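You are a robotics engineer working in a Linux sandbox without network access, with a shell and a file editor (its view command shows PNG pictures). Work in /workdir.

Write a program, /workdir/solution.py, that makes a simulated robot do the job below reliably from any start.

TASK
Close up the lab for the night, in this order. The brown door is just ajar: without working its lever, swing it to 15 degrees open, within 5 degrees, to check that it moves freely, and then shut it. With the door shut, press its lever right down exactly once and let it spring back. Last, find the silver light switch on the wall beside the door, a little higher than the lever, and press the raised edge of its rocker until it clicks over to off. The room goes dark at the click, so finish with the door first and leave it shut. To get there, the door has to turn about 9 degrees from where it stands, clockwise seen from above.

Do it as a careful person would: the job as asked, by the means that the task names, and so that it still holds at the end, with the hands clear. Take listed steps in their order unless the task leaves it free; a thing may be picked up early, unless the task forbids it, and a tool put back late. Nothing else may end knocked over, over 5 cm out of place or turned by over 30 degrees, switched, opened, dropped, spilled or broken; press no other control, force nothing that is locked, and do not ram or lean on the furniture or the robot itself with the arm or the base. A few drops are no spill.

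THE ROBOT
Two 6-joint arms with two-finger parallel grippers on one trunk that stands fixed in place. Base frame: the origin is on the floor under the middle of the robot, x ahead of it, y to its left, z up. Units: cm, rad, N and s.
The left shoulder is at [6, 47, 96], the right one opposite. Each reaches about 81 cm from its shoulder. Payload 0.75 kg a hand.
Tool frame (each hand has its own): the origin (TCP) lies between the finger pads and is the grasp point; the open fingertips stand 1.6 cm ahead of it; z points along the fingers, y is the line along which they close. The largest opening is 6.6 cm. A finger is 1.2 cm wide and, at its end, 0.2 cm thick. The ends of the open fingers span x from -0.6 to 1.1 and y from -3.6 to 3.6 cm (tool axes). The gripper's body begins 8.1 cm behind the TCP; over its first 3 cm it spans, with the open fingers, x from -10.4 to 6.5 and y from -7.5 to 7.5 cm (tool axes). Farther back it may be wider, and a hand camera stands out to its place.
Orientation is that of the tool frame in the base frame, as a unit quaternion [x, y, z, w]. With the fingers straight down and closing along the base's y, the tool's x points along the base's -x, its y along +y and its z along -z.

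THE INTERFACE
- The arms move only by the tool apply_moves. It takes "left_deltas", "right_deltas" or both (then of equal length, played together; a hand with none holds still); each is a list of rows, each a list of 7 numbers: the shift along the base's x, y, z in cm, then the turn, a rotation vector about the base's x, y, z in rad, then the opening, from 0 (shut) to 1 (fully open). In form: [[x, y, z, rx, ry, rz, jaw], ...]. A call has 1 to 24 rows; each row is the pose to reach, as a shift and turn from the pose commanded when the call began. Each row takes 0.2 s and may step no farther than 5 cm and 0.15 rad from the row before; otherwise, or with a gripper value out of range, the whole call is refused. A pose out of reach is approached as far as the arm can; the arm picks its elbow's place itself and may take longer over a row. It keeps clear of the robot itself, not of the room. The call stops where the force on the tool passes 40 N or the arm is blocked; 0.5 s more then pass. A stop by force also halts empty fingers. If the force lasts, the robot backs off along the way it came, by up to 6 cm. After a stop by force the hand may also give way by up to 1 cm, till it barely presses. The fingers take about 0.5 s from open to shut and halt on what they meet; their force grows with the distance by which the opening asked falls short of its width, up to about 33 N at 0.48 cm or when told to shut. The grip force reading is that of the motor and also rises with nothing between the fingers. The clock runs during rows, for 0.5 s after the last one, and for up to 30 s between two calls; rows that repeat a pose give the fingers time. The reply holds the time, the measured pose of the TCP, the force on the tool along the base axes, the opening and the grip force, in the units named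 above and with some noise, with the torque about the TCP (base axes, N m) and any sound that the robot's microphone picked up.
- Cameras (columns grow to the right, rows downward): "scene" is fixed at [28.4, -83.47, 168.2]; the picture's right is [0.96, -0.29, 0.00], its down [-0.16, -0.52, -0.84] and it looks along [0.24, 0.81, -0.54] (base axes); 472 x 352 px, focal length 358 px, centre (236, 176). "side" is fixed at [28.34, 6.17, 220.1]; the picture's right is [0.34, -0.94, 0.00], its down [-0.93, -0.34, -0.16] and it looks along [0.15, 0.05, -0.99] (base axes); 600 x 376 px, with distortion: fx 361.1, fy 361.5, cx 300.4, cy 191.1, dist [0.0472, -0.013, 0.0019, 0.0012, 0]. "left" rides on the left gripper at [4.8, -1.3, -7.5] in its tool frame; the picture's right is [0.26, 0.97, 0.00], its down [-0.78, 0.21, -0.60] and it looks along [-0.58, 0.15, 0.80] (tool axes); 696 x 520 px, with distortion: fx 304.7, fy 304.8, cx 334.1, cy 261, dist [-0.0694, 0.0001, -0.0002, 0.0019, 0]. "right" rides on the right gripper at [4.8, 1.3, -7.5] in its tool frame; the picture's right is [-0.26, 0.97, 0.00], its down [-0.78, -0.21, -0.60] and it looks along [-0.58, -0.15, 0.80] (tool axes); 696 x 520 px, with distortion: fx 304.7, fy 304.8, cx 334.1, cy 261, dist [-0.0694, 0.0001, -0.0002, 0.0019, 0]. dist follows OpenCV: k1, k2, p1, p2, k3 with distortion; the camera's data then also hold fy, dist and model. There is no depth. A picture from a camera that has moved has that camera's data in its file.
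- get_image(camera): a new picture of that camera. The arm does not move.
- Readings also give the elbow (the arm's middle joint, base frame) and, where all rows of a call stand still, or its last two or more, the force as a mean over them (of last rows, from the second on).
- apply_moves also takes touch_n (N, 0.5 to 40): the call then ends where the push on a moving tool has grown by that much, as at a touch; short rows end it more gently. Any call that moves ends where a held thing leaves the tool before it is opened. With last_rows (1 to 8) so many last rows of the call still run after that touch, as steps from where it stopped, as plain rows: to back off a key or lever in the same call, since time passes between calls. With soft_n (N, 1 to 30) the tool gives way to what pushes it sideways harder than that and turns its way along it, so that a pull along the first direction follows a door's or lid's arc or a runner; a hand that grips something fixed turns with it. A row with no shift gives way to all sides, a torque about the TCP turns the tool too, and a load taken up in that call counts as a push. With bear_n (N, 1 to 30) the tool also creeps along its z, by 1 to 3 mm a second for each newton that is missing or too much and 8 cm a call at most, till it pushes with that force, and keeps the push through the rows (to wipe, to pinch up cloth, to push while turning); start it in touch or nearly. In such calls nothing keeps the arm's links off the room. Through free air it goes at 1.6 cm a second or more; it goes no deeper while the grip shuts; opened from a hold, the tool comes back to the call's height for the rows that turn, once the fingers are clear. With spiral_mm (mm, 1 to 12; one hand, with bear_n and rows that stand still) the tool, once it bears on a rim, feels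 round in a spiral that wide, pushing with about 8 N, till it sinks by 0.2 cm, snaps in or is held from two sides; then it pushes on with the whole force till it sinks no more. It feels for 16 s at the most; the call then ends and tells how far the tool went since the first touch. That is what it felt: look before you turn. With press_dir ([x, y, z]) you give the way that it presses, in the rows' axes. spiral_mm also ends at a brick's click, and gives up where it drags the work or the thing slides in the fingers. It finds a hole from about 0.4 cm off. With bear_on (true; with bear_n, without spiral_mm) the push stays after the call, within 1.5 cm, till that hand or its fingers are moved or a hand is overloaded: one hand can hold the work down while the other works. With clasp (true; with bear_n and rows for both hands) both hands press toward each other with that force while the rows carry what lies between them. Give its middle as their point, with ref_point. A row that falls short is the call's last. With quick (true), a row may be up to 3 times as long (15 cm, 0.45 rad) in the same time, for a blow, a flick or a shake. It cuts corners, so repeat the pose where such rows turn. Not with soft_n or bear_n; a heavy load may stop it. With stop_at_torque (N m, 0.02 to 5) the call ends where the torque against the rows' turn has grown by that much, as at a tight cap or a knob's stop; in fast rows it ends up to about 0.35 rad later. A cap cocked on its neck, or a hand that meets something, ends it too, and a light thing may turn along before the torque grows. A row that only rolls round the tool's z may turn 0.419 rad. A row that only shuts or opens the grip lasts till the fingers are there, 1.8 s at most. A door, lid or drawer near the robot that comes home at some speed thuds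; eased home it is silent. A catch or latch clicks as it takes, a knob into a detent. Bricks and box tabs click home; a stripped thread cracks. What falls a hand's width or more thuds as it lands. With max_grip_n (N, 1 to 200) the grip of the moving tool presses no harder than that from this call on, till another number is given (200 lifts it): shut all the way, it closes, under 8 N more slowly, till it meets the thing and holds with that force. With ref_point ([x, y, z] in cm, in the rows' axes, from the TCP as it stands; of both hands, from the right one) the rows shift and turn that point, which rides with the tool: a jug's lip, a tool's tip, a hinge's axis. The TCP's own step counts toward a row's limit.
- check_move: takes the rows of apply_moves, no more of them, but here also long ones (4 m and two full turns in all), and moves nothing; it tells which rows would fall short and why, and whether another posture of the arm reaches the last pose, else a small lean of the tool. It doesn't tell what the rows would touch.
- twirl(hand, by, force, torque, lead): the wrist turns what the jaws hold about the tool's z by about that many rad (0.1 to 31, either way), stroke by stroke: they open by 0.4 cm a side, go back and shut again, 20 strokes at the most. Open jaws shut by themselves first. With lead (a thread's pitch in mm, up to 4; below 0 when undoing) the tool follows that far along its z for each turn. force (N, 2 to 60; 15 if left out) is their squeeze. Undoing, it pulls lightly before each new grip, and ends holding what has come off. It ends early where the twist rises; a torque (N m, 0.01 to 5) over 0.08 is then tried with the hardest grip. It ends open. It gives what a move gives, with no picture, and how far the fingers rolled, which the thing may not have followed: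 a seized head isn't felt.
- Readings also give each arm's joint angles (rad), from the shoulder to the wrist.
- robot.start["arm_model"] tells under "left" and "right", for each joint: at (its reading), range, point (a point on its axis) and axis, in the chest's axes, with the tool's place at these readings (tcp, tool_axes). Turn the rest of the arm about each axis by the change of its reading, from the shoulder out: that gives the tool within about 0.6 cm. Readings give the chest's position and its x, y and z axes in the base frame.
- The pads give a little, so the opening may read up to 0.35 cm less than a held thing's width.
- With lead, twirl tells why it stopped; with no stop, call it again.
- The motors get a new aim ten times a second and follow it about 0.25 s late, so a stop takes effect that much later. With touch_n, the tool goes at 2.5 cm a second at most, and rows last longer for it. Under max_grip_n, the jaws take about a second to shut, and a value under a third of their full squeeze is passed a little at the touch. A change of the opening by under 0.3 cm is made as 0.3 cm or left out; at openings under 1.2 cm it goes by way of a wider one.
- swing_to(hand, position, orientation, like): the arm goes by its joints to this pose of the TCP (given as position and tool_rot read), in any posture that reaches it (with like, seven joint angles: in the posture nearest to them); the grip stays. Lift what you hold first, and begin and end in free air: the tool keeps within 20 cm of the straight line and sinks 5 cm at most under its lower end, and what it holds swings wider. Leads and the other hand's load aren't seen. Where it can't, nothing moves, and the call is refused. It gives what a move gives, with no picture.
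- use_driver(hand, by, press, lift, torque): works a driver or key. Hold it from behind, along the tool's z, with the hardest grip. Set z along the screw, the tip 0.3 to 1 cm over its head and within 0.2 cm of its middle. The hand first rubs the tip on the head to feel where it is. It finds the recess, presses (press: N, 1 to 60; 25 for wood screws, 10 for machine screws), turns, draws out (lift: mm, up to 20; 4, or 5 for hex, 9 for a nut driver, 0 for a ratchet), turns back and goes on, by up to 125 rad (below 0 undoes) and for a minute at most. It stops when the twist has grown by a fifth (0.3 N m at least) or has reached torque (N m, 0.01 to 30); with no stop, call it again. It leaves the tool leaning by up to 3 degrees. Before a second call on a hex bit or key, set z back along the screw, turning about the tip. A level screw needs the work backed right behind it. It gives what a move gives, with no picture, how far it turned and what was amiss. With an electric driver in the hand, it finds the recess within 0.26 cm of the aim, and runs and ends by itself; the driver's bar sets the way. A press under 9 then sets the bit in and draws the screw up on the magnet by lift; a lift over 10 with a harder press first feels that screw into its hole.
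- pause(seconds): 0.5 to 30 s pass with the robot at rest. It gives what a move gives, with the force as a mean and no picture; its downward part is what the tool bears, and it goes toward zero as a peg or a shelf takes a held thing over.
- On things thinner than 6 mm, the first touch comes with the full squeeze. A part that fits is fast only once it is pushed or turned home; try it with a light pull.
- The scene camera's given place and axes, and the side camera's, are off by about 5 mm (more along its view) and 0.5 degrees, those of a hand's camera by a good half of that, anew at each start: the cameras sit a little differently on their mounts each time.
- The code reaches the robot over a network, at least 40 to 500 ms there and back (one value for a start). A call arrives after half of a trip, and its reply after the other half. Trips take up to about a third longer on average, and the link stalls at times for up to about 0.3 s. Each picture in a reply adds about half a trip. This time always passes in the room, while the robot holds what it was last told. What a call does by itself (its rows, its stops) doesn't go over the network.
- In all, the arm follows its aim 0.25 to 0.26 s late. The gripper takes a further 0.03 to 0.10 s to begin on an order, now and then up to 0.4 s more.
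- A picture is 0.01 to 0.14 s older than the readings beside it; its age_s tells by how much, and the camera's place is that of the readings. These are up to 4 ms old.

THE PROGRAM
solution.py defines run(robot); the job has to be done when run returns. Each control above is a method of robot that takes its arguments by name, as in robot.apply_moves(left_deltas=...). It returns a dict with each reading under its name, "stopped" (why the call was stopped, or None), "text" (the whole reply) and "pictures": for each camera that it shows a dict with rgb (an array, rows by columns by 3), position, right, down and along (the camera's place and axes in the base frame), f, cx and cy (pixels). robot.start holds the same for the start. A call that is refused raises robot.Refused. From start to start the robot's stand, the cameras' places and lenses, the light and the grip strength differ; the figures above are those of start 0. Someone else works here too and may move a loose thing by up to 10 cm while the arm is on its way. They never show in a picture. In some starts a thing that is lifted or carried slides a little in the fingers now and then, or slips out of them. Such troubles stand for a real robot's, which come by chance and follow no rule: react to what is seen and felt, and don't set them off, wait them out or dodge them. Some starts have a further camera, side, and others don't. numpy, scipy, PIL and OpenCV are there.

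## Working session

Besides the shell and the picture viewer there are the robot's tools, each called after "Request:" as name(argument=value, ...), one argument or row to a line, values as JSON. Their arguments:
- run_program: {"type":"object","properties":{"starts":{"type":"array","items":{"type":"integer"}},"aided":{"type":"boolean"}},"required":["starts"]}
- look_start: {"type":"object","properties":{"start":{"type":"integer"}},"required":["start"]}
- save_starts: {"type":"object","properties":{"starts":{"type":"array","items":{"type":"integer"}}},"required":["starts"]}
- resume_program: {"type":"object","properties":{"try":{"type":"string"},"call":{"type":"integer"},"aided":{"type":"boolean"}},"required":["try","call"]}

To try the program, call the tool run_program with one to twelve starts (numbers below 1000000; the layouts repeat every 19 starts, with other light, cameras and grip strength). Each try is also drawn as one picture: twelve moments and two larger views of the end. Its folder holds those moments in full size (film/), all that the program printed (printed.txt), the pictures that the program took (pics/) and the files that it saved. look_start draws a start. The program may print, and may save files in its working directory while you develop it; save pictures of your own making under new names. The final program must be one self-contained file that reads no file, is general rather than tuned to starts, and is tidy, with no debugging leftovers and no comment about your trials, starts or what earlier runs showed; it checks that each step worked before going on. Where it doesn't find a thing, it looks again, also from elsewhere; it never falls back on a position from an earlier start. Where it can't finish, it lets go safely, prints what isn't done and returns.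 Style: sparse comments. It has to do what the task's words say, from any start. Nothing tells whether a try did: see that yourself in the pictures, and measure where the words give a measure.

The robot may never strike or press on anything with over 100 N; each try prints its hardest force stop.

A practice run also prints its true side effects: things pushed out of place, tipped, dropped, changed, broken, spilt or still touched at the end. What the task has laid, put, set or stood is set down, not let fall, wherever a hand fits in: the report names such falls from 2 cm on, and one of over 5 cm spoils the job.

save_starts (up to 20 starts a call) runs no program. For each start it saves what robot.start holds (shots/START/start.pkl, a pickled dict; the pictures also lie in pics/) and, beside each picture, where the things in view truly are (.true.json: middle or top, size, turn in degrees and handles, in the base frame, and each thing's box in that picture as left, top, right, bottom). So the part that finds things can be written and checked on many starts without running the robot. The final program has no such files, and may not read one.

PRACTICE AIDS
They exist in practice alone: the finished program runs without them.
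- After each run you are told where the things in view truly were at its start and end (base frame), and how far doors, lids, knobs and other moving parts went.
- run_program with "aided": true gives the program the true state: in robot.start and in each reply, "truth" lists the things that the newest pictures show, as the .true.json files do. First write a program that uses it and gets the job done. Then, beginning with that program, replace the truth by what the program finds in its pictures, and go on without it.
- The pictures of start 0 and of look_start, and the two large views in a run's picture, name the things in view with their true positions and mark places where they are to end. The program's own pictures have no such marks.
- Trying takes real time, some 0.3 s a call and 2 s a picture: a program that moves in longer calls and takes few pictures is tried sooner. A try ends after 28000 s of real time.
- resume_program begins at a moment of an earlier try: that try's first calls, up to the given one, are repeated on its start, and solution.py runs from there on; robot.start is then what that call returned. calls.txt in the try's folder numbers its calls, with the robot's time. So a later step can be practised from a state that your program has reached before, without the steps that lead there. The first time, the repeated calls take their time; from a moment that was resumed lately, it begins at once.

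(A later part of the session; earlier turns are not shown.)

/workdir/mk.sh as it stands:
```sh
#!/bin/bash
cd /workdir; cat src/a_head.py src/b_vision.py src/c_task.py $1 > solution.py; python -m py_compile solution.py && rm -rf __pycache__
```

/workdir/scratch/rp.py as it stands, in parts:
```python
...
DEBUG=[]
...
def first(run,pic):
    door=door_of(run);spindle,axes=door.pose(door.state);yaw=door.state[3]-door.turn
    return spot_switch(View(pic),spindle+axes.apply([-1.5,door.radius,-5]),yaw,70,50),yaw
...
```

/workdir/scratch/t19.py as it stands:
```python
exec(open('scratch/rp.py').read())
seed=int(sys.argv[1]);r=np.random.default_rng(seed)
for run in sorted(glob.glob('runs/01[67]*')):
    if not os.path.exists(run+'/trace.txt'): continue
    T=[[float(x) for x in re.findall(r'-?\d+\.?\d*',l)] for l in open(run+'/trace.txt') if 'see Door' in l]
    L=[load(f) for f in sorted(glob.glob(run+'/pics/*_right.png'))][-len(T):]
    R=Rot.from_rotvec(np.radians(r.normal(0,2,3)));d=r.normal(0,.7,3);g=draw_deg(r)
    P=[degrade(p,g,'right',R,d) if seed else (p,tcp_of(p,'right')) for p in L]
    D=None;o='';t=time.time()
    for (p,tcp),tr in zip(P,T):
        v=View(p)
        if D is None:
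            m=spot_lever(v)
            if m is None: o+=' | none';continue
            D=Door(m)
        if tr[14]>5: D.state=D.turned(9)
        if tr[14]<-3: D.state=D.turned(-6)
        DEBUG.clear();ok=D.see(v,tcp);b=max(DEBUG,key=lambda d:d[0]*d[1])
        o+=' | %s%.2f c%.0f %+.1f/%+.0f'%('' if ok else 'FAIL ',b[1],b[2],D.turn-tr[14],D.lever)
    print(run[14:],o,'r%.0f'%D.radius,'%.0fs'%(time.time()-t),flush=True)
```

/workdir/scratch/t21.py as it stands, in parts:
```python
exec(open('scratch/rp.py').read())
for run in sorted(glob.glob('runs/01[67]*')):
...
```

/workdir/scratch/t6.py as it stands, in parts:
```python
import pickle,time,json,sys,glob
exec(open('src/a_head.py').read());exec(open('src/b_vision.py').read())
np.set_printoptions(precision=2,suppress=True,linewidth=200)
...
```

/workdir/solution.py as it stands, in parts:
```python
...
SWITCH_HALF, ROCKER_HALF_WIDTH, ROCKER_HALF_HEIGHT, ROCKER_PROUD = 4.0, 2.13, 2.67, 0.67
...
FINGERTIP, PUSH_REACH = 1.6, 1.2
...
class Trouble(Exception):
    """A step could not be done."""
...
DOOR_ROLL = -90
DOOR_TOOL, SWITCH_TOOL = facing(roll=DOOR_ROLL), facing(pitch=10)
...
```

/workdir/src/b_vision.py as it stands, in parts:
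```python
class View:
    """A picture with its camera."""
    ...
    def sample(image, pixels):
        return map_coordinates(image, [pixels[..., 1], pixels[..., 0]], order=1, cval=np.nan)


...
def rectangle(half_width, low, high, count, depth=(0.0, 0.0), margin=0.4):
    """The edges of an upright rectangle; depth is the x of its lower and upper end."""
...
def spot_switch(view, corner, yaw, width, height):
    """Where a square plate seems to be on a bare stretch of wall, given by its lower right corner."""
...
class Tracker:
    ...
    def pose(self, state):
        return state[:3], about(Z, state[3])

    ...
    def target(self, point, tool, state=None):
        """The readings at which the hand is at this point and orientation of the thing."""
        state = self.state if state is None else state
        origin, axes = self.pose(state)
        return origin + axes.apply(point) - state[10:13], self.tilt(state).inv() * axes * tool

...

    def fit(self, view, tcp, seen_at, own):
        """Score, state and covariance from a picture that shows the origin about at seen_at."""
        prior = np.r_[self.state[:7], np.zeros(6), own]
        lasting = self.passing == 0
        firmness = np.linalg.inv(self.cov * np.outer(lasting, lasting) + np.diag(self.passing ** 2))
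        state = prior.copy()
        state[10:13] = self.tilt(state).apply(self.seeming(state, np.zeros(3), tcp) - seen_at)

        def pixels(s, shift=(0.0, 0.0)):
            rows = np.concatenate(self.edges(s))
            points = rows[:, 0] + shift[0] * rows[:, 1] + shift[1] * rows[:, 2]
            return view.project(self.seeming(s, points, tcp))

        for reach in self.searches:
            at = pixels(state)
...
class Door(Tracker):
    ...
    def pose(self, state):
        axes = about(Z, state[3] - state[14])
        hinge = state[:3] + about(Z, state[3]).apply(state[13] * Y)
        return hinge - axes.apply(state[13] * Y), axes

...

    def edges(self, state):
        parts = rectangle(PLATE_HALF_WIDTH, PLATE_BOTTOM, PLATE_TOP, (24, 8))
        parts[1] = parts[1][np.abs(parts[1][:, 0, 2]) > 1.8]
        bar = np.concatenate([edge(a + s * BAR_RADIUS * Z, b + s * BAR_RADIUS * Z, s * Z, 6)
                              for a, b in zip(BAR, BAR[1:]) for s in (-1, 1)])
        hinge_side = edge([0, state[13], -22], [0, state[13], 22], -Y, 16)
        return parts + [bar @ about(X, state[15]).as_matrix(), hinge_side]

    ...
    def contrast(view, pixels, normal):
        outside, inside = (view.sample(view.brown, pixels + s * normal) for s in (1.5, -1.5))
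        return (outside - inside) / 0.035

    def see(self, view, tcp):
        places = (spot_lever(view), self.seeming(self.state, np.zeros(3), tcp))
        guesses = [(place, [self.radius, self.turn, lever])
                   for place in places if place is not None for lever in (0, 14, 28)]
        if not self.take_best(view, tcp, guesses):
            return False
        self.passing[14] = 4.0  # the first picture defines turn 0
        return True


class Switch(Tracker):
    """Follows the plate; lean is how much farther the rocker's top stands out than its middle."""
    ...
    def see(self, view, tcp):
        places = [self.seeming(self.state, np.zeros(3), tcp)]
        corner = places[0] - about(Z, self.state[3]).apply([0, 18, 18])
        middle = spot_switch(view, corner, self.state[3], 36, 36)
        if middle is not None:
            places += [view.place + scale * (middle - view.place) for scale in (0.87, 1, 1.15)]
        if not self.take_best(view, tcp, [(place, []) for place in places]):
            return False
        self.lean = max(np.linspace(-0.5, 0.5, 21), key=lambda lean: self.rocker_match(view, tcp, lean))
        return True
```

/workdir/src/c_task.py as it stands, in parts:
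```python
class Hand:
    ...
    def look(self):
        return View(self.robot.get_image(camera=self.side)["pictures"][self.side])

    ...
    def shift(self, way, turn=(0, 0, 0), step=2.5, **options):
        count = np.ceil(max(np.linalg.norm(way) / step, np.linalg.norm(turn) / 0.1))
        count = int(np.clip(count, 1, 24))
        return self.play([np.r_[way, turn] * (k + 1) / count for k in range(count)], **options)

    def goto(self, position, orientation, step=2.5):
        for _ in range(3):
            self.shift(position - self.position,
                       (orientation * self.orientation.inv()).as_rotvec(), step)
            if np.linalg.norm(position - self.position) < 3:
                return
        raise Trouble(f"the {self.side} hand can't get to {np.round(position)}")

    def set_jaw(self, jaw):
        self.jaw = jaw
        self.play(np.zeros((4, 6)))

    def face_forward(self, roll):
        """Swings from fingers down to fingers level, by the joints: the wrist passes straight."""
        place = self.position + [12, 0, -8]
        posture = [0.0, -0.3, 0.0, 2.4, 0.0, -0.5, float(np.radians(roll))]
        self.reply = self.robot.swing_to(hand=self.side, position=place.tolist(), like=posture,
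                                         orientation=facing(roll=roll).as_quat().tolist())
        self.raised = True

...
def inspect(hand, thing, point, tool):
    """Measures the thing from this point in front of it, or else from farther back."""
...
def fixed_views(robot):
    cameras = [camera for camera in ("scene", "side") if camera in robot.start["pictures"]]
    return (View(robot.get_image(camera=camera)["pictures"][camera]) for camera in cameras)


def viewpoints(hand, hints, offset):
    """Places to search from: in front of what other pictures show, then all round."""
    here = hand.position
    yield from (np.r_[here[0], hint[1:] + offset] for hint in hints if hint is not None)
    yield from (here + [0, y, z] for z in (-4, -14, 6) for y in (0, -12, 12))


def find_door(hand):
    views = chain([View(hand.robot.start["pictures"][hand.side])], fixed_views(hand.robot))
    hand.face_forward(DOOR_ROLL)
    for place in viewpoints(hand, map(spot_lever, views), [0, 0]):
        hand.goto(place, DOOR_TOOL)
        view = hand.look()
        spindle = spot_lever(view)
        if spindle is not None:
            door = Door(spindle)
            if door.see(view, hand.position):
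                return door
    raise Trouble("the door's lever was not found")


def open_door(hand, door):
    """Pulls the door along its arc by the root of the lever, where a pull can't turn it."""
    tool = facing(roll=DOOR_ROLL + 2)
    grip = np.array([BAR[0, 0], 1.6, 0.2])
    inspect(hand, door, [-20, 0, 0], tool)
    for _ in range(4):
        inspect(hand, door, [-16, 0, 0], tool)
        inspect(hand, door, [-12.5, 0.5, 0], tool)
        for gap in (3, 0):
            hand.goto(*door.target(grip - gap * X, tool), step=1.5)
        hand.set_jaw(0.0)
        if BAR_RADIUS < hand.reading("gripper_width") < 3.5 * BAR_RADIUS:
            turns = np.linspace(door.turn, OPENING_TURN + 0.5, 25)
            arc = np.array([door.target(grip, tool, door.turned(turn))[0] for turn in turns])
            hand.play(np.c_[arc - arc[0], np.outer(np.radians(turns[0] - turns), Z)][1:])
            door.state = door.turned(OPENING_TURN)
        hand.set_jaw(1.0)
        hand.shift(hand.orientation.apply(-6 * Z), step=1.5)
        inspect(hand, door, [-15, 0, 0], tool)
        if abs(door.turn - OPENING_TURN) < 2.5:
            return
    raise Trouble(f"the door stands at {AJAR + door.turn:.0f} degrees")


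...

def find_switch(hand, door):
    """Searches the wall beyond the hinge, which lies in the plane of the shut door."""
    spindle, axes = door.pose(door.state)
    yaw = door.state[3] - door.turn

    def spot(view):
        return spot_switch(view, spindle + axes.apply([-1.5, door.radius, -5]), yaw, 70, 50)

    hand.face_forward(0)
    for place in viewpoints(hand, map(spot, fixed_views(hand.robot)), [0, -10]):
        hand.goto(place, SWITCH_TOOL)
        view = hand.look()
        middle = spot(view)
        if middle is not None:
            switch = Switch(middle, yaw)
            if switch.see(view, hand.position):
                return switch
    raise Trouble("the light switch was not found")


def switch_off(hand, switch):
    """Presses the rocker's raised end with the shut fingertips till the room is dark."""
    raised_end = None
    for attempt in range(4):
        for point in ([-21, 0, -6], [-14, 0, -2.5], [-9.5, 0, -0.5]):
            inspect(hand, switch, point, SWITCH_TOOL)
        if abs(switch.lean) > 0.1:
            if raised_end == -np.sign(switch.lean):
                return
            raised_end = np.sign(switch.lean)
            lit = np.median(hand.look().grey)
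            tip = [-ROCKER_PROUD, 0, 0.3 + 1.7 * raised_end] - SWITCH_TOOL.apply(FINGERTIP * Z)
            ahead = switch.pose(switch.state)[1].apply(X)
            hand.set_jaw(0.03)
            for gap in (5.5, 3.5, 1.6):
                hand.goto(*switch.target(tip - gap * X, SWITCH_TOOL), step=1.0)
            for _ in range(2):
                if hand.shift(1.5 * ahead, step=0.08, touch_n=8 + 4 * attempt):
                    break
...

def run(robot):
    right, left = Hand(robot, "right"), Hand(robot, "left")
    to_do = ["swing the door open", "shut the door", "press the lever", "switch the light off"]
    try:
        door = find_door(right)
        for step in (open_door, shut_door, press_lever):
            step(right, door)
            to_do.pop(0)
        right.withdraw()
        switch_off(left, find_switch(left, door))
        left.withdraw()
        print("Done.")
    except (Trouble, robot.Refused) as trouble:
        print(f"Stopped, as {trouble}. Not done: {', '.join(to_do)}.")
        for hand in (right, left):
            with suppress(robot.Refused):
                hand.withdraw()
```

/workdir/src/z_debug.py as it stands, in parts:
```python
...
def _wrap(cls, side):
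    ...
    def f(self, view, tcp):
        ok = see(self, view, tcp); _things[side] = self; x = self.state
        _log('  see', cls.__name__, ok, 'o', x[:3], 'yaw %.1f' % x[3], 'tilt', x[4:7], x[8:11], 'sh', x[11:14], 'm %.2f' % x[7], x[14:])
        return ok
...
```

```bash
cd /workdir && (python scratch/t19.py 1 > scratch/o0.txt &  python scratch/t19.py 2 > scratch/o1.txt; wait); cat scratch/o0.txt scratch/o1.txt
```

```text
202  | 0.48 c1 +0.0/-0 | 0.44 c4 -0.1/-0 | 0.43 c1 -0.2/-0 | 0.44 c1 -0.2/-0 | 0.41 c8 -0.1/-1 | 0.46 c1 -0.1/-1 | 0.42 c1 -0.2/-1 r70 12s
303  | 0.53 c2 -0.0/-0 | 0.52 c1 -0.1/-1 | 0.51 c0 -0.1/+0 | 0.48 c0 -0.3/-0 | 0.53 c3 -0.4/-1 | 0.49 c2 -0.1/-0 | 0.49 c1 -0.0/-0 r71 13s
404  | 0.48 c1 +0.0/-0 | 0.49 c1 +0.0/-0 | 0.47 c1 -0.0/-0 | 0.45 c0 -0.0/-0 | 0.45 c8 +0.1/-0 | 0.45 c2 -0.1/-1 | 0.45 c1 -0.1/-1 r70 11s
505  | 0.50 c1 +0.0/-1 | 0.49 c0 -0.0/-0 | 0.49 c0 -0.1/-0 | 0.45 c0 -0.1/-0 | 0.48 c1 -0.0/-0 | 0.47 c1 -0.1/-1 | 0.48 c0 -0.1/-0 r70 11s
606  | 0.44 c3 +0.0/-0 | 0.41 c0 +0.0/-0 | 0.41 c0 -0.1/-0 | 0.40 c0 -0.0/+0 | 0.41 c3 -0.1/-0 | 0.44 c1 +0.0/-1 | 0.40 c1 +0.0/+0 r68 13s
707  | 0.48 c2 -0.0/-0 | 0.46 c0 +0.0/-1 | 0.46 c1 -0.1/-0 | 0.46 c0 -0.1/-0 | 0.44 c1 -0.1/-0 | 0.43 c0 -0.1/-1 | 0.46 c0 +0.1/-1 r70 13s
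808  | 0.52 c1 -0.0/-0 | 0.50 c0 -0.0/-0 | 0.48 c0 -0.1/+0 | 0.47 c0 -0.1/-0 | 0.45 c4 -0.1/-0 | 0.47 c3 -0.1/-1 | 0.47 c1 -0.1/+0 r70 12s
1000  | 0.47 c2 +0.0/+0 | 0.50 c2 -0.1/-1 | 0.48 c1 -0.1/-0 | 0.48 c1 -0.2/-1 | 0.46 c6 -0.4/-1 | 0.48 c2 -0.0/-1 | 0.50 c2 -0.2/-1 r70 14s
1001  | 0.53 c1 +0.0/-1 | 0.47 c2 +0.1/-1 | 0.46 c1 +0.1/-1 | 0.47 c1 -0.0/-1 | 0.47 c5 -0.1/-1 | 0.47 c1 +0.1/-1 | 0.44 c1 +0.0/-0 r72 12s
1002  | 0.48 c1 +0.0/-1 | 0.44 c3 -0.0/-0 | 0.45 c1 +0.0/-1 | 0.44 c0 -0.0/-0 | 0.38 c15 +0.1/-0 | 0.42 c2 -0.0/-1 | 0.45 c0 -0.0/-1 r73 12s
1003  | 0.48 c2 -0.0/-0 | 0.46 c2 +0.2/-0 | 0.46 c1 +0.1/-0 | 0.45 c1 +0.1/+0 | 0.38 c16 +0.1/-0 | 0.45 c4 +0.0/-1 | 0.43 c4 +0.0/-1 r70 10s
1004  | 0.41 c1 -0.0/+0 | 0.36 c4 +0.1/-0 | 0.36 c2 +0.1/-0 | 0.35 c1 +0.1/-0 | 0.34 c11 +0.1/-0 | 0.35 c4 +0.0/-0 | 0.35 c2 +0.0/+0 r69 11s
1005  | 0.50 c2 +0.0/-0 | 0.46 c1 +0.6/-0 | 0.43 c4 +0.2/-1 | 0.42 c3 +0.2/+33 | 0.45 c3 +0.3/+0 | 0.47 c1 +0.1/-1 | 0.43 c1 +0.4/-0 r68 13s
1006  | 0.54 c1 -0.0/+0 | 0.53 c1 +0.1/+0 | 0.50 c0 +0.1/-0 | 0.50 c1 +0.1/-0 | 0.51 c3 +0.1/-0 | 0.49 c2 +0.1/-1 | 0.47 c1 +0.0/-0 r71 13s
1007  | 0.48 c3 +0.0/-0 | 0.46 c0 -0.0/-1 | 0.44 c0 +0.0/-0 | 0.44 c1 -0.0/-0 | 0.46 c1 +0.0/-0 | 0.45 c1 -0.1/-1 | 0.42 c0 -0.1/-1 r70 12s
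1008  | 0.49 c3 +0.0/+0 | 0.49 c1 +0.2/+0 | 0.44 c1 +0.0/+0 | 0.43 c2 -0.0/-0 | 0.45 c4 -0.0/-0 | 0.46 c3 -0.0/-1 | 0.43 c1 -0.1/-0 r71 11s
1009  | 0.48 c1 +0.0/-0 | 0.43 c1 +0.0/+0 | 0.44 c1 -0.0/-0 | 0.43 c1 -0.0/-0 | 0.45 c2 +0.1/-0 | 0.45 c0 -0.0/-1 | 0.42 c1 +0.0/-0 r68 11s
101  | 0.48 c1 -0.0/+0 | 0.47 c1 -0.1/-1 | 0.45 c0 -0.2/-1 | 0.48 c0 -0.1/-0 | 0.50 c1 -0.1/-1 | 0.48 c1 -0.0/-1 | 0.44 c0 -0.1/-0 r70 12s
1010  | 0.50 c2 +0.0/-1 | 0.51 c0 +0.3/-1 | 0.44 c1 -0.1/-0 | 0.51 c0 -0.1/-0 | 0.50 c1 -0.3/+0 | 0.49 c0 -0.1/-1 | 0.50 c0 -0.0/-1 r70 12s
202  | 0.48 c1 +0.0/-1 | 0.44 c3 +0.1/-0 | 0.44 c2 +0.1/-0 | 0.42 c1 +0.1/-0 | 0.41 c7 +0.1/-1 | 0.46 c2 -0.0/-1 | 0.42 c1 -0.1/-1 r69 12s
303  | 0.47 c2 -0.0/+1 | 0.50 c0 +0.2/-0 | 0.46 c1 -0.0/-0 | 0.45 c0 +0.0/-0 | 0.50 c2 -0.2/-1 | 0.45 c3 +0.1/-1 | 0.45 c0 +0.0/-0 r71 13s
404  | none | 0.43 c3 -0.2/-1 | 0.42 c3 -0.2/-1 | 0.34 c19 -0.1/-1 | FAIL -0.00 c93 +0.1/+0 | 0.41 c18 +2.0/-1 | 0.43 c9 +2.0/-1 r105 13s
505  | 0.50 c1 -0.0/-0 | 0.47 c1 -0.0/-1 | 0.45 c0 -0.1/-0 | 0.43 c1 -0.2/-1 | 0.45 c1 -0.3/-0 | 0.44 c1 -0.0/-1 | 0.44 c0 -0.1/-0 r71 13s
606  | 0.46 c2 +0.0/-1 | 0.44 c0 +0.0/-0 | 0.44 c0 +0.0/-0 | 0.41 c0 +0.0/-0 | 0.42 c3 +0.0/-0 | 0.43 c1 -0.0/-1 | 0.41 c1 -0.0/-0 r67 13s
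707  | 0.48 c1 +0.0/+0 | 0.48 c1 +0.0/-1 | 0.46 c1 +0.0/-0 | 0.44 c0 -0.0/-0 | 0.46 c1 +0.1/-0 | 0.45 c1 -0.1/-1 | 0.45 c0 -0.1/-0 r69 10s
808  | 0.45 c1 +0.0/+38 | 0.49 c2 -0.0/+0 | 0.50 c3 +0.0/-0 | 0.44 c1 -0.0/+20 | 0.45 c2 -0.5/+0 | 0.49 c0 +0.1/-1 | 0.48 c1 +0.0/+1 r73 15s
1000  | 0.42 c3 +0.0/-0 | 0.41 c2 -0.1/-0 | 0.43 c1 -0.0/+0 | 0.40 c1 -0.1/-0 | 0.39 c6 -0.1/-0 | 0.40 c2 +0.0/-0 | 0.38 c1 -0.1/-1 r69 12s
1001  | 0.51 c1 -0.0/-1 | 0.49 c2 +0.0/-0 | 0.44 c1 +0.1/-1 | 0.46 c1 -0.1/-0 | 0.47 c4 -0.1/-1 | 0.46 c1 +0.1/-0 | 0.48 c1 +0.1/-0 r72 13s
1002  | 0.52 c1 -0.0/-0 | 0.46 c2 +0.0/-0 | 0.47 c1 -0.0/-0 | 0.46 c0 -0.1/-0 | 0.43 c15 +0.1/-0 | 0.45 c2 -0.1/-1 | 0.46 c0 -0.1/-1 r72 13s
1003  | 0.46 c1 -0.0/-0 | 0.45 c3 +0.0/-0 | 0.45 c0 +0.0/-0 | 0.44 c1 -0.0/-0 | 0.36 c16 -0.0/-0 | 0.43 c5 +0.0/-1 | 0.43 c3 +0.1/-1 r71 11s
1004  | 0.46 c2 -0.0/-0 | 0.44 c5 +0.1/+0 | 0.44 c2 +0.1/-0 | 0.43 c1 +0.2/-1 | 0.43 c13 -0.0/+0 | 0.45 c5 +0.1/-1 | 0.47 c3 +0.2/-0 r70 13s
1005  | 0.55 c2 +0.0/-0 | 0.52 c1 +0.0/+0 | 0.50 c0 -0.0/-0 | 0.49 c0 -0.0/+0 | 0.49 c3 -0.0/-0 | 0.51 c1 +0.0/-1 | 0.49 c1 +0.0/-1 r68 11s
1006  | 0.48 c1 -0.0/+0 | 0.48 c1 -0.1/-0 | 0.45 c0 -0.1/-0 | 0.44 c1 -0.1/-0 | 0.45 c4 +0.0/-0 | 0.45 c2 -0.1/-1 | 0.43 c1 -0.1/-0 r71 11s
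1007  | 0.44 c4 +0.0/-0 | 0.44 c1 +0.1/-0 | 0.41 c0 +0.0/-0 | 0.41 c0 +0.0/-0 | 0.43 c2 +0.2/-0 | 0.42 c1 -0.1/-1 | 0.40 c1 -0.1/-1 r69 9s
1008  | 0.44 c2 -0.0/+0 | 0.44 c1 -0.0/+0 | 0.42 c1 -0.0/+0 | 0.40 c1 +0.0/-0 | 0.40 c5 -0.1/-0 | 0.42 c3 +0.1/-1 | 0.39 c1 +0.1/-0 r71 11s
1009  | 0.54 c3 +0.0/-0 | 0.54 c2 +0.3/+1 | 0.50 c1 +0.0/+1 | 0.50 c1 +0.3/-0 | 0.47 c3 +0.4/+31 | 0.52 c1 +0.1/-0 | 0.47 c2 +0.5/+15 r67 14s
101  | 0.48 c4 -0.0/+0 | 0.46 c2 -0.1/+0 | 0.46 c0 -0.0/-0 | 0.45 c0 -0.1/+0 | 0.44 c1 -0.2/-1 | 0.46 c0 -0.2/-1 | 0.46 c0 -0.1/-0 r70 12s
1010  | 0.53 c5 -0.0/-0 | 0.54 c1 +0.0/-0 | 0.51 c0 +0.1/-0 | 0.51 c0 +0.0/-0 | 0.52 c2 +0.1/-0 | 0.51 c1 -0.0/-1 | 0.52 c1 -0.1/-0 r68 11s
```

```bash
cd /workdir && python - <<'E'
s=open('src/b_vision.py').read()
def rep(old,new):
    global s
    assert s.count(old)==1,old
    s=s.replace(old,new)
rep('''    def fit(self, view, tcp, seen_at, own):
        """Score, state and covariance from a picture that shows the origin about at seen_at."""
        prior = np.r_[self.state[:7], np.zeros(6), own]
''','''    def prior(self):
        return np.r_[self.state[:7], np.zeros(6), self.state[13:]]

    def fit(self, view, tcp, seen_at, offset=0.0):
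        """Score, state and covariance, if the edges fit. The search begins this offset from the
        prior state, shifted so that the origin seems to be at seen_at."""
        prior = self.prior()
''')
rep("        state = prior.copy()\n","        state = prior + offset\n")
rep('''        outside, inside = (view.sample(view.brown, pixels + s * normal) for s in (1.5, -1.5))
        return (outside - inside) / 0.035
''','''        strip = pixels + np.multiply.outer([-4, -2, 0, 2, 4], normal[..., ::-1] * [1, -1])
        outside, inside = (view.sample(view.brown, strip + s * normal) for s in (1.5, -1.5))
        return (outside - inside).mean(axis=0) / 0.035
''')
rep('''        guesses = [(place, [self.radius, self.turn, lever])
                   for place in places if place is not None for lever in (0, 14, 28)]
''','''        yaw, lever = np.eye(len(self.state))[[3, 15]]
        offsets = (0.0, -5 * yaw, 5 * yaw, 14 * lever, 28 * lever)
        guesses = [(place, offset) for place in places if place is not None for offset in offsets]
''')
rep('''    def edges(self, state):
        parts = rectangle(PLATE''','''    def prior(self):
        return np.r_[super().prior()[:15], 0.0]

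    def edges(self, state):
        parts = rectangle(PLATE''')
rep("[(place, []) for place in places]","[(place, 0.0) for place in places]")
rep("seen_at, offset=0.0)","seen_at, offset)")
open('src/b_vision.py','w').write(s)
E
(python scratch/t19.py 1 > scratch/o0.txt &  python scratch/t19.py 2 > scratch/o1.txt; wait); cat scratch/o0.txt scratch/o1.txt; cat scratch/t6.py
```

```text
202  | 0.48 c1 +0.0/-0 | 0.45 c3 -0.0/-1 | 0.45 c1 -0.0/-0 | 0.43 c1 -0.0/-0 | 0.43 c7 -0.0/-1 | 0.46 c1 -0.0/-1 | 0.45 c1 -0.1/-1 r70 15s
303  | 0.48 c1 -0.0/-0 | 0.52 c0 -0.0/+0 | 0.51 c1 -0.1/-0 | 0.47 c0 -0.0/-0 | 0.49 c3 -0.3/-0 | 0.47 c2 -0.0/-1 | 0.46 c1 +0.1/-0 r71 17s
404  | 0.49 c1 +0.0/-0 | 0.49 c1 +0.0/-0 | 0.47 c1 -0.0/-0 | 0.45 c0 +0.0/-0 | 0.45 c8 +0.0/-0 | 0.46 c2 -0.1/-1 | 0.45 c1 -0.1/-1 r70 14s
505  | 0.51 c1 +0.0/-1 | 0.49 c0 -0.0/-0 | 0.48 c0 +0.0/-0 | 0.47 c0 +0.0/-0 | 0.48 c1 +0.1/-0 | 0.47 c1 -0.1/-1 | 0.47 c0 -0.0/-0 r69 12s
606  | 0.44 c3 +0.0/-1 | 0.44 c0 -0.0/-0 | 0.42 c0 -0.1/-0 | 0.40 c0 -0.0/-0 | 0.42 c3 +0.0/-0 | 0.43 c1 -0.1/-1 | 0.38 c1 -0.1/-0 r67 14s
707  | 0.47 c1 -0.0/-0 | 0.42 c0 +0.0/-0 | 0.44 c1 -0.1/-0 | 0.43 c0 -0.1/+0 | 0.44 c1 +0.0/+0 | 0.46 c1 -0.2/-1 | 0.43 c0 -0.2/-0 r69 15s
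808  | 0.52 c1 -0.0/-0 | 0.50 c0 -0.1/+0 | 0.48 c0 -0.0/-0 | 0.48 c0 -0.0/-0 | 0.48 c4 -0.1/-0 | 0.46 c2 +0.0/-1 | 0.47 c1 -0.0/-0 r70 15s
1000  | 0.49 c1 +0.0/+0 | 0.48 c2 -0.1/+0 | 0.47 c1 -0.2/-0 | 0.45 c0 -0.1/-0 | 0.45 c6 -0.2/-0 | 0.46 c2 -0.0/-1 | 0.46 c1 -0.1/-1 r70 15s
1001  | 0.51 c1 +0.0/-1 | 0.47 c2 +0.0/-1 | 0.46 c1 +0.0/-1 | 0.46 c0 -0.0/-0 | 0.46 c5 -0.0/-0 | 0.47 c1 -0.1/-1 | 0.46 c1 -0.1/-1 r71 14s
1002  | 0.48 c1 +0.0/-1 | 0.44 c3 -0.0/-0 | 0.45 c0 -0.0/-0 | 0.43 c0 -0.0/-0 | 0.39 c15 +0.1/-0 | 0.43 c2 -0.1/-1 | 0.44 c0 -0.1/-1 r72 16s
1003  | 0.48 c3 -0.0/-0 | 0.47 c2 +0.2/-0 | 0.47 c1 +0.2/-0 | 0.45 c1 +0.1/+0 | 0.39 c17 +0.2/-0 | 0.44 c5 +0.0/-1 | 0.43 c4 +0.0/-0 r70 14s
1004  | 0.42 c2 -0.0/+0 | 0.37 c4 +0.0/-0 | 0.38 c1 +0.1/-0 | 0.36 c1 +0.0/-0 | 0.33 c11 +0.1/-0 | 0.35 c4 -0.0/-0 | 0.37 c2 -0.0/-0 r69 14s
1005  | 0.46 c2 +0.0/-1 | 0.43 c1 +0.2/-1 | 0.42 c1 +0.2/-0 | 0.42 c1 +0.2/+0 | 0.44 c3 +0.0/+0 | 0.42 c2 +0.2/-1 | 0.40 c1 +0.1/-1 r68 17s
1006  | 0.53 c1 -0.0/+0 | 0.53 c0 +0.0/-0 | 0.51 c0 +0.0/-0 | 0.50 c0 +0.0/-0 | 0.52 c3 +0.1/-0 | 0.51 c2 -0.0/-1 | 0.50 c1 -0.0/-1 r71 15s
1007  | 0.48 c3 +0.0/-0 | 0.45 c1 +0.0/-0 | 0.44 c0 +0.1/-0 | 0.42 c1 -0.0/-0 | 0.46 c2 +0.2/-0 | 0.43 c1 -0.0/-1 | 0.43 c1 -0.0/-1 r70 15s
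1008  | 0.49 c3 +0.0/+0 | 0.48 c1 +0.3/-0 | 0.45 c1 +0.1/+0 | 0.44 c1 +0.1/-0 | 0.46 c5 +0.2/-0 | 0.45 c4 +0.0/-1 | 0.44 c1 +0.1/-0 r70 15s
1009  | 0.49 c1 +0.0/-0 | 0.45 c1 +0.0/-0 | 0.44 c1 -0.0/-0 | 0.43 c1 +0.0/-0 | 0.44 c2 +0.1/-0 | 0.45 c0 +0.0/-1 | 0.42 c0 -0.0/-1 r67 14s
101  | 0.47 c1 -0.0/-0 | 0.43 c1 +0.1/+0 | 0.47 c0 +0.3/-0 | 0.44 c1 +0.3/-0 | 0.48 c1 +0.3/-0 | 0.44 c1 +0.0/-1 | 0.44 c1 +0.0/-0 r69 15s
1010  | 0.48 c2 -0.0/-0 | 0.49 c0 -0.1/-0 | 0.47 c0 -0.1/-0 | 0.44 c0 -0.0/-0 | 0.49 c1 -0.3/-0 | 0.48 c0 +0.1/-1 | 0.47 c0 +0.0/-0 r70 17s
202  | 0.48 c1 +0.0/-0 | 0.45 c3 +0.0/-0 | 0.45 c1 +0.0/-1 | 0.43 c1 +0.0/-1 | 0.41 c7 +0.0/-0 | 0.45 c1 +0.0/-1 | 0.43 c1 -0.0/-1 r70 16s
303  | 0.46 c3 -0.0/+1 | 0.47 c1 -0.1/-0 | 0.46 c1 -0.1/-0 | 0.45 c1 -0.1/-0 | 0.45 c4 -0.2/-1 | 0.42 c3 -0.2/-0 | 0.45 c1 -0.2/-1 r70 16s
404  | none | 0.48 c4 -0.2/-1 | 0.48 c1 -0.3/-0 | 0.45 c1 -0.3/-0 | 0.48 c3 -0.5/-0 | 0.47 c2 -0.2/-1 | 0.43 c1 -0.1/-1 r72 15s
505  | 0.49 c1 -0.0/-1 | 0.46 c0 -0.1/-0 | 0.43 c1 -0.1/-0 | 0.44 c0 -0.1/-0 | 0.45 c1 -0.3/-0 | 0.46 c0 -0.1/-1 | 0.44 c0 -0.1/-1 r70 13s
606  | 0.46 c2 +0.0/-1 | 0.44 c0 +0.1/-0 | 0.44 c0 +0.1/-0 | 0.42 c0 +0.1/-0 | 0.43 c3 +0.1/-0 | 0.43 c1 +0.0/-1 | 0.42 c1 +0.0/-0 r67 13s
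707  | 0.49 c1 +0.0/+0 | 0.47 c1 +0.1/-0 | 0.47 c1 +0.1/-0 | 0.45 c0 -0.0/-0 | 0.47 c1 +0.2/-0 | 0.46 c1 -0.1/-1 | 0.45 c0 -0.1/-0 r69 14s
808  | 0.47 c0 +0.0/+0 | 0.43 c1 -0.3/-0 | 0.42 c0 -0.3/-1 | 0.41 c0 -0.5/-0 | 0.42 c3 -0.5/-1 | 0.46 c1 -0.2/-1 | 0.44 c0 -0.1/-0 r72 18s
1000  | 0.43 c2 +0.0/-1 | 0.42 c2 -0.0/-0 | 0.42 c1 +0.0/-0 | 0.40 c1 -0.0/-0 | 0.39 c6 -0.1/-0 | 0.40 c2 +0.1/-1 | 0.41 c1 -0.0/-0 r69 16s
1001  | 0.50 c1 +0.0/-0 | 0.49 c2 -0.1/-0 | 0.46 c1 -0.1/-1 | 0.45 c1 -0.1/-0 | 0.45 c6 -0.0/+0 | 0.46 c1 -0.1/-1 | 0.46 c1 -0.1/-1 r72 16s
1002  | 0.49 c1 -0.0/-0 | 0.48 c3 -0.0/-0 | 0.49 c0 -0.1/-0 | 0.46 c0 -0.1/-0 | 0.42 c15 +0.0/-0 | 0.46 c2 -0.1/-1 | 0.47 c0 -0.1/-1 r73 16s
1003  | 0.47 c1 -0.0/-0 | 0.45 c2 +0.0/-0 | 0.45 c1 +0.1/-0 | 0.44 c0 +0.0/-0 | 0.37 c16 +0.1/-0 | 0.43 c4 -0.0/-1 | 0.42 c3 -0.0/-1 r70 14s
1004  | 0.50 c2 -0.0/+0 | 0.44 c4 -0.1/+0 | 0.43 c2 -0.1/-0 | 0.43 c2 +0.0/-0 | 0.41 c11 +0.0/-0 | 0.42 c4 -0.1/-0 | 0.40 c3 -0.0/-0 r69 14s
1005  | 0.55 c2 +0.0/-1 | 0.51 c0 -0.0/-0 | 0.50 c1 -0.1/-0 | 0.47 c1 -0.0/-0 | 0.49 c3 +0.1/-0 | 0.51 c1 -0.1/-1 | 0.49 c1 -0.0/-0 r68 13s
1006  | 0.49 c1 -0.0/+0 | 0.48 c1 -0.0/-0 | 0.47 c0 +0.0/-0 | 0.46 c1 +0.0/-0 | 0.48 c4 +0.1/-0 | 0.46 c2 -0.1/-1 | 0.44 c1 -0.1/-0 r71 14s
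1007  | 0.44 c3 +0.0/-0 | 0.43 c1 +0.0/-0 | 0.42 c0 +0.0/-0 | 0.41 c0 -0.0/-0 | 0.43 c2 +0.1/-0 | 0.42 c1 -0.1/-1 | 0.41 c0 -0.1/-1 r70 12s
1008  | 0.44 c2 -0.0/+0 | 0.43 c1 -0.0/+0 | 0.41 c1 -0.0/-0 | 0.40 c1 +0.0/-0 | 0.41 c6 +0.1/-0 | 0.40 c4 +0.0/-1 | 0.40 c1 +0.0/-0 r70 14s
1009  | 0.47 c4 +0.0/-1 | 0.49 c1 +0.0/+1 | 0.48 c1 -0.3/-1 | 0.43 c1 -0.1/-1 | 0.45 c2 -0.1/+0 | 0.46 c1 -0.0/-0 | 0.43 c1 -0.1/-0 r68 17s
101  | 0.45 c2 -0.0/+0 | 0.45 c1 -0.3/-0 | 0.43 c0 -0.3/-0 | 0.44 c0 -0.3/-1 | 0.44 c1 -0.5/-0 | 0.44 c0 -0.2/-1 | 0.45 c0 -0.3/-1 r70 15s
1010  | 0.54 c4 -0.0/-0 | 0.55 c1 +0.1/-0 | 0.52 c0 +0.0/-0 | 0.50 c0 +0.0/-0 | 0.54 c1 -0.0/-0 | 0.53 c0 +0.0/-1 | 0.51 c1 -0.0/-0 r69 14s
import pickle,time,json,sys,glob
exec(open('src/a_head.py').read());exec(open('src/b_vision.py').read())
np.set_printoptions(precision=2,suppress=True,linewidth=200)
def draw(T,pic,tcp,ok=True):
    v=View(pic);im=cv2.cvtColor(np.uint8(pic['rgb']),cv2.COLOR_RGB2BGR).copy()
    rows=np.concatenate(T.edges(T.state))
    for p in v.project(T.seeming(T.state,rows[:,0],tcp)):
        if np.all(np.abs(p)<5000): cv2.circle(im,(int(p[0]*16),int(p[1]*16)),20,(0,255,0) if ok else (0,0,255),-1,cv2.LINE_AA,4)
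    return im
if __name__=='__main__':
  ims=[]
  for s in (1,3,5,8,9,11,13,15):
    L=pickle.load(open(f'runs/012_start{s}/log.pkl','rb'))
    st=L[0][1];T={t['name']:t for t in st['truth']};P=np.array(T['door lever']['pivot'])
    D=Door(spot_lever(View(st['pictures']['right'])))
    for tag,r in L[1:]:
        if 'right_position' in r: tcp=np.array(r['right_position'])
        elif tag[0]=='r':
            t=time.time();pic=r['pictures']['right']
            ok=D.see(View(pic),tcp,0);D.passing[6]=4
            x=D.state
            print(s,tag,ok,'o',D.pose(x)[0]-P,'yaw %.1f'%(x[3]-x[14]),'tilt',x[4:7],'R %.1f'%x[7],x[14:],'tgt',D.target([-5.9,2,0],facing())[0]-P,np.array(D.quality),'%.1fs'%(time.time()-t))
            ims.append(draw(D,pic,tcp,ok))
  ims=[cv2.resize(i,None,fx=.75,fy=.75,interpolation=cv2.INTER_AREA) for i in ims[:9]]
  cv2.imwrite('scratch/sheet.png',np.vstack([np.hstack(ims[i:i+3]) for i in range(0,9,3)]))
```

```bash
cd /workdir && python - <<'E'
s=open('src/c_task.py').read()
def rep(old,new):
    global s
    assert s.count(old)==1,old
    s=s.replace(old,new)
a=s.index("def find_door(hand):");b=s.index("def open_door")
s=s[:a]+'''def sightings(hand, places, tool, spot, track, approach):
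    """Searches from these places; yields a tracker whenever closer looks agree with the first."""
    for place in places:
        with suppress(Trouble):
            hand.goto(place, tool)
            view = hand.look()
            origin = spot(view)
            if origin is not None and (thing := track(origin)).see(view, hand.position):
                for point in approach:
                    inspect(hand, thing, point, tool)
                yield thing


def find_door(hand):
    views = chain([View(hand.robot.start["pictures"][hand.side])], fixed_views(hand.robot))
    hand.face_forward(DOOR_ROLL)
    places = viewpoints(hand, map(spot_lever, views), [0, 0])
    for door in sightings(hand, places, DOOR_TOOL, spot_lever, Door, [[-20, 0, 0]]):
        return door
    raise Trouble("the door's lever was not found")


'''+s[b:]
rep('''    inspect(hand, door, [-20, 0, 0], tool)
''','')
a=s.index("def find_switch(hand, door):");b=s.index("def run(robot)")
s=s[:a]+'''def find_switch(hand, door):
    """Sightings of the switch on the wall beyond the hinge, in the plane of the shut door."""
    spindle, axes = door.pose(door.state)
    yaw = door.state[3] - door.turn

    def spot(view):
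        return spot_switch(view, spindle + axes.apply([-1.5, door.radius, -5]), yaw, 70, 50)

    hand.face_forward(0)
    places = viewpoints(hand, map(spot, fixed_views(hand.robot)), [0, -10])
    approach = [[-21, 0, -6], [-14, 0, -2.5], [-9.5, 0, -0.5]]
    return sightings(hand, places, SWITCH_TOOL, spot, lambda middle: Switch(middle, yaw), approach)


def switch_off(hand, door):
    """Presses the rocker's raised end with the shut fingertips till the room is dark."""
    switches = (switch for switch in find_switch(hand, door) if abs(switch.lean) > 0.1)
    trouble = "the light switch was not found"
    for force, switch in zip((8, 12, 16, 20), switches):
        lit = np.median(hand.look().grey)
        raised_end = [-ROCKER_PROUD, 0, 0.3 + np.copysign(1.7, switch.lean)]
        touching = raised_end - SWITCH_TOOL.apply(FINGERTIP * Z)
        ahead = switch.pose(switch.state)[1].apply(X)
        hand.set_jaw(0.03)
        for gap in (5.5, 3.5, 1.6):
            hand.goto(*switch.target(touching - gap * X, SWITCH_TOOL), step=1.0)
        for _ in range(2):
            if hand.shift(1.5 * ahead, step=0.08, touch_n=force):
                break
        hand.shift(-7 * ahead)
        hand.set_jaw(1.0)
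        if np.median(hand.look().grey) < lit - 1:
            return
        trouble = "the rocker does not click over"
    raise Trouble(trouble)


'''+s[b:]
rep("switch_off(left, find_switch(left, door))","switch_off(left, door)")
open('src/c_task.py','w').write(s)

s=open('src/b_vision.py').read()
import re
open('scratch/b_vision_dbg.py','w').write(s)
s=re.sub(r"        DEBUG.append.*\n","",s)
open('src/b_vision.py','w').write(s)
r=open('scratch/rp.py').read()
r=r.replace("exec(open('src/b_vision.py').read())","exec(open('src/b_vision.py').read().replace('        if fits.mean() < 0.6','        DEBUG.append((fits.mean() > 0.6 and min(part.mean() for part in parts[:5]) > 0.3 and surprise < 60, score, surprise, [p.mean() for p in parts], state))\\n        if fits.mean() < 0.6'))")
open('scratch/rp.py','w').write(r)
d=open('src/z_debug.py').read()
d=d.replace("x[4:7], x[8:11], 'sh', x[11:14], 'm %.2f' % x[7], x[14:]","x[4:7], x[7:10], 'sh', x[10:13], 'm %.2f' % (x[13] if len(x) > 13 else self.lean), x[14:]")
open('src/z_debug.py','w').write(d)
E
python --version; ./mk.sh src/z_debug.py; awk 'length>100' solution.py | grep -v '_log\|_wrap\|STOP\|f_code\|side = '; grep -n DEBUG solution.py
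```

```text
Python 3.13.15
    """Where a square plate seems to be on a bare stretch of wall, given by its lower right corner."""
        self.lean = max(np.linspace(-0.5, 0.5, 21), key=lambda lean: self.rocker_match(view, tcp, lean))
```

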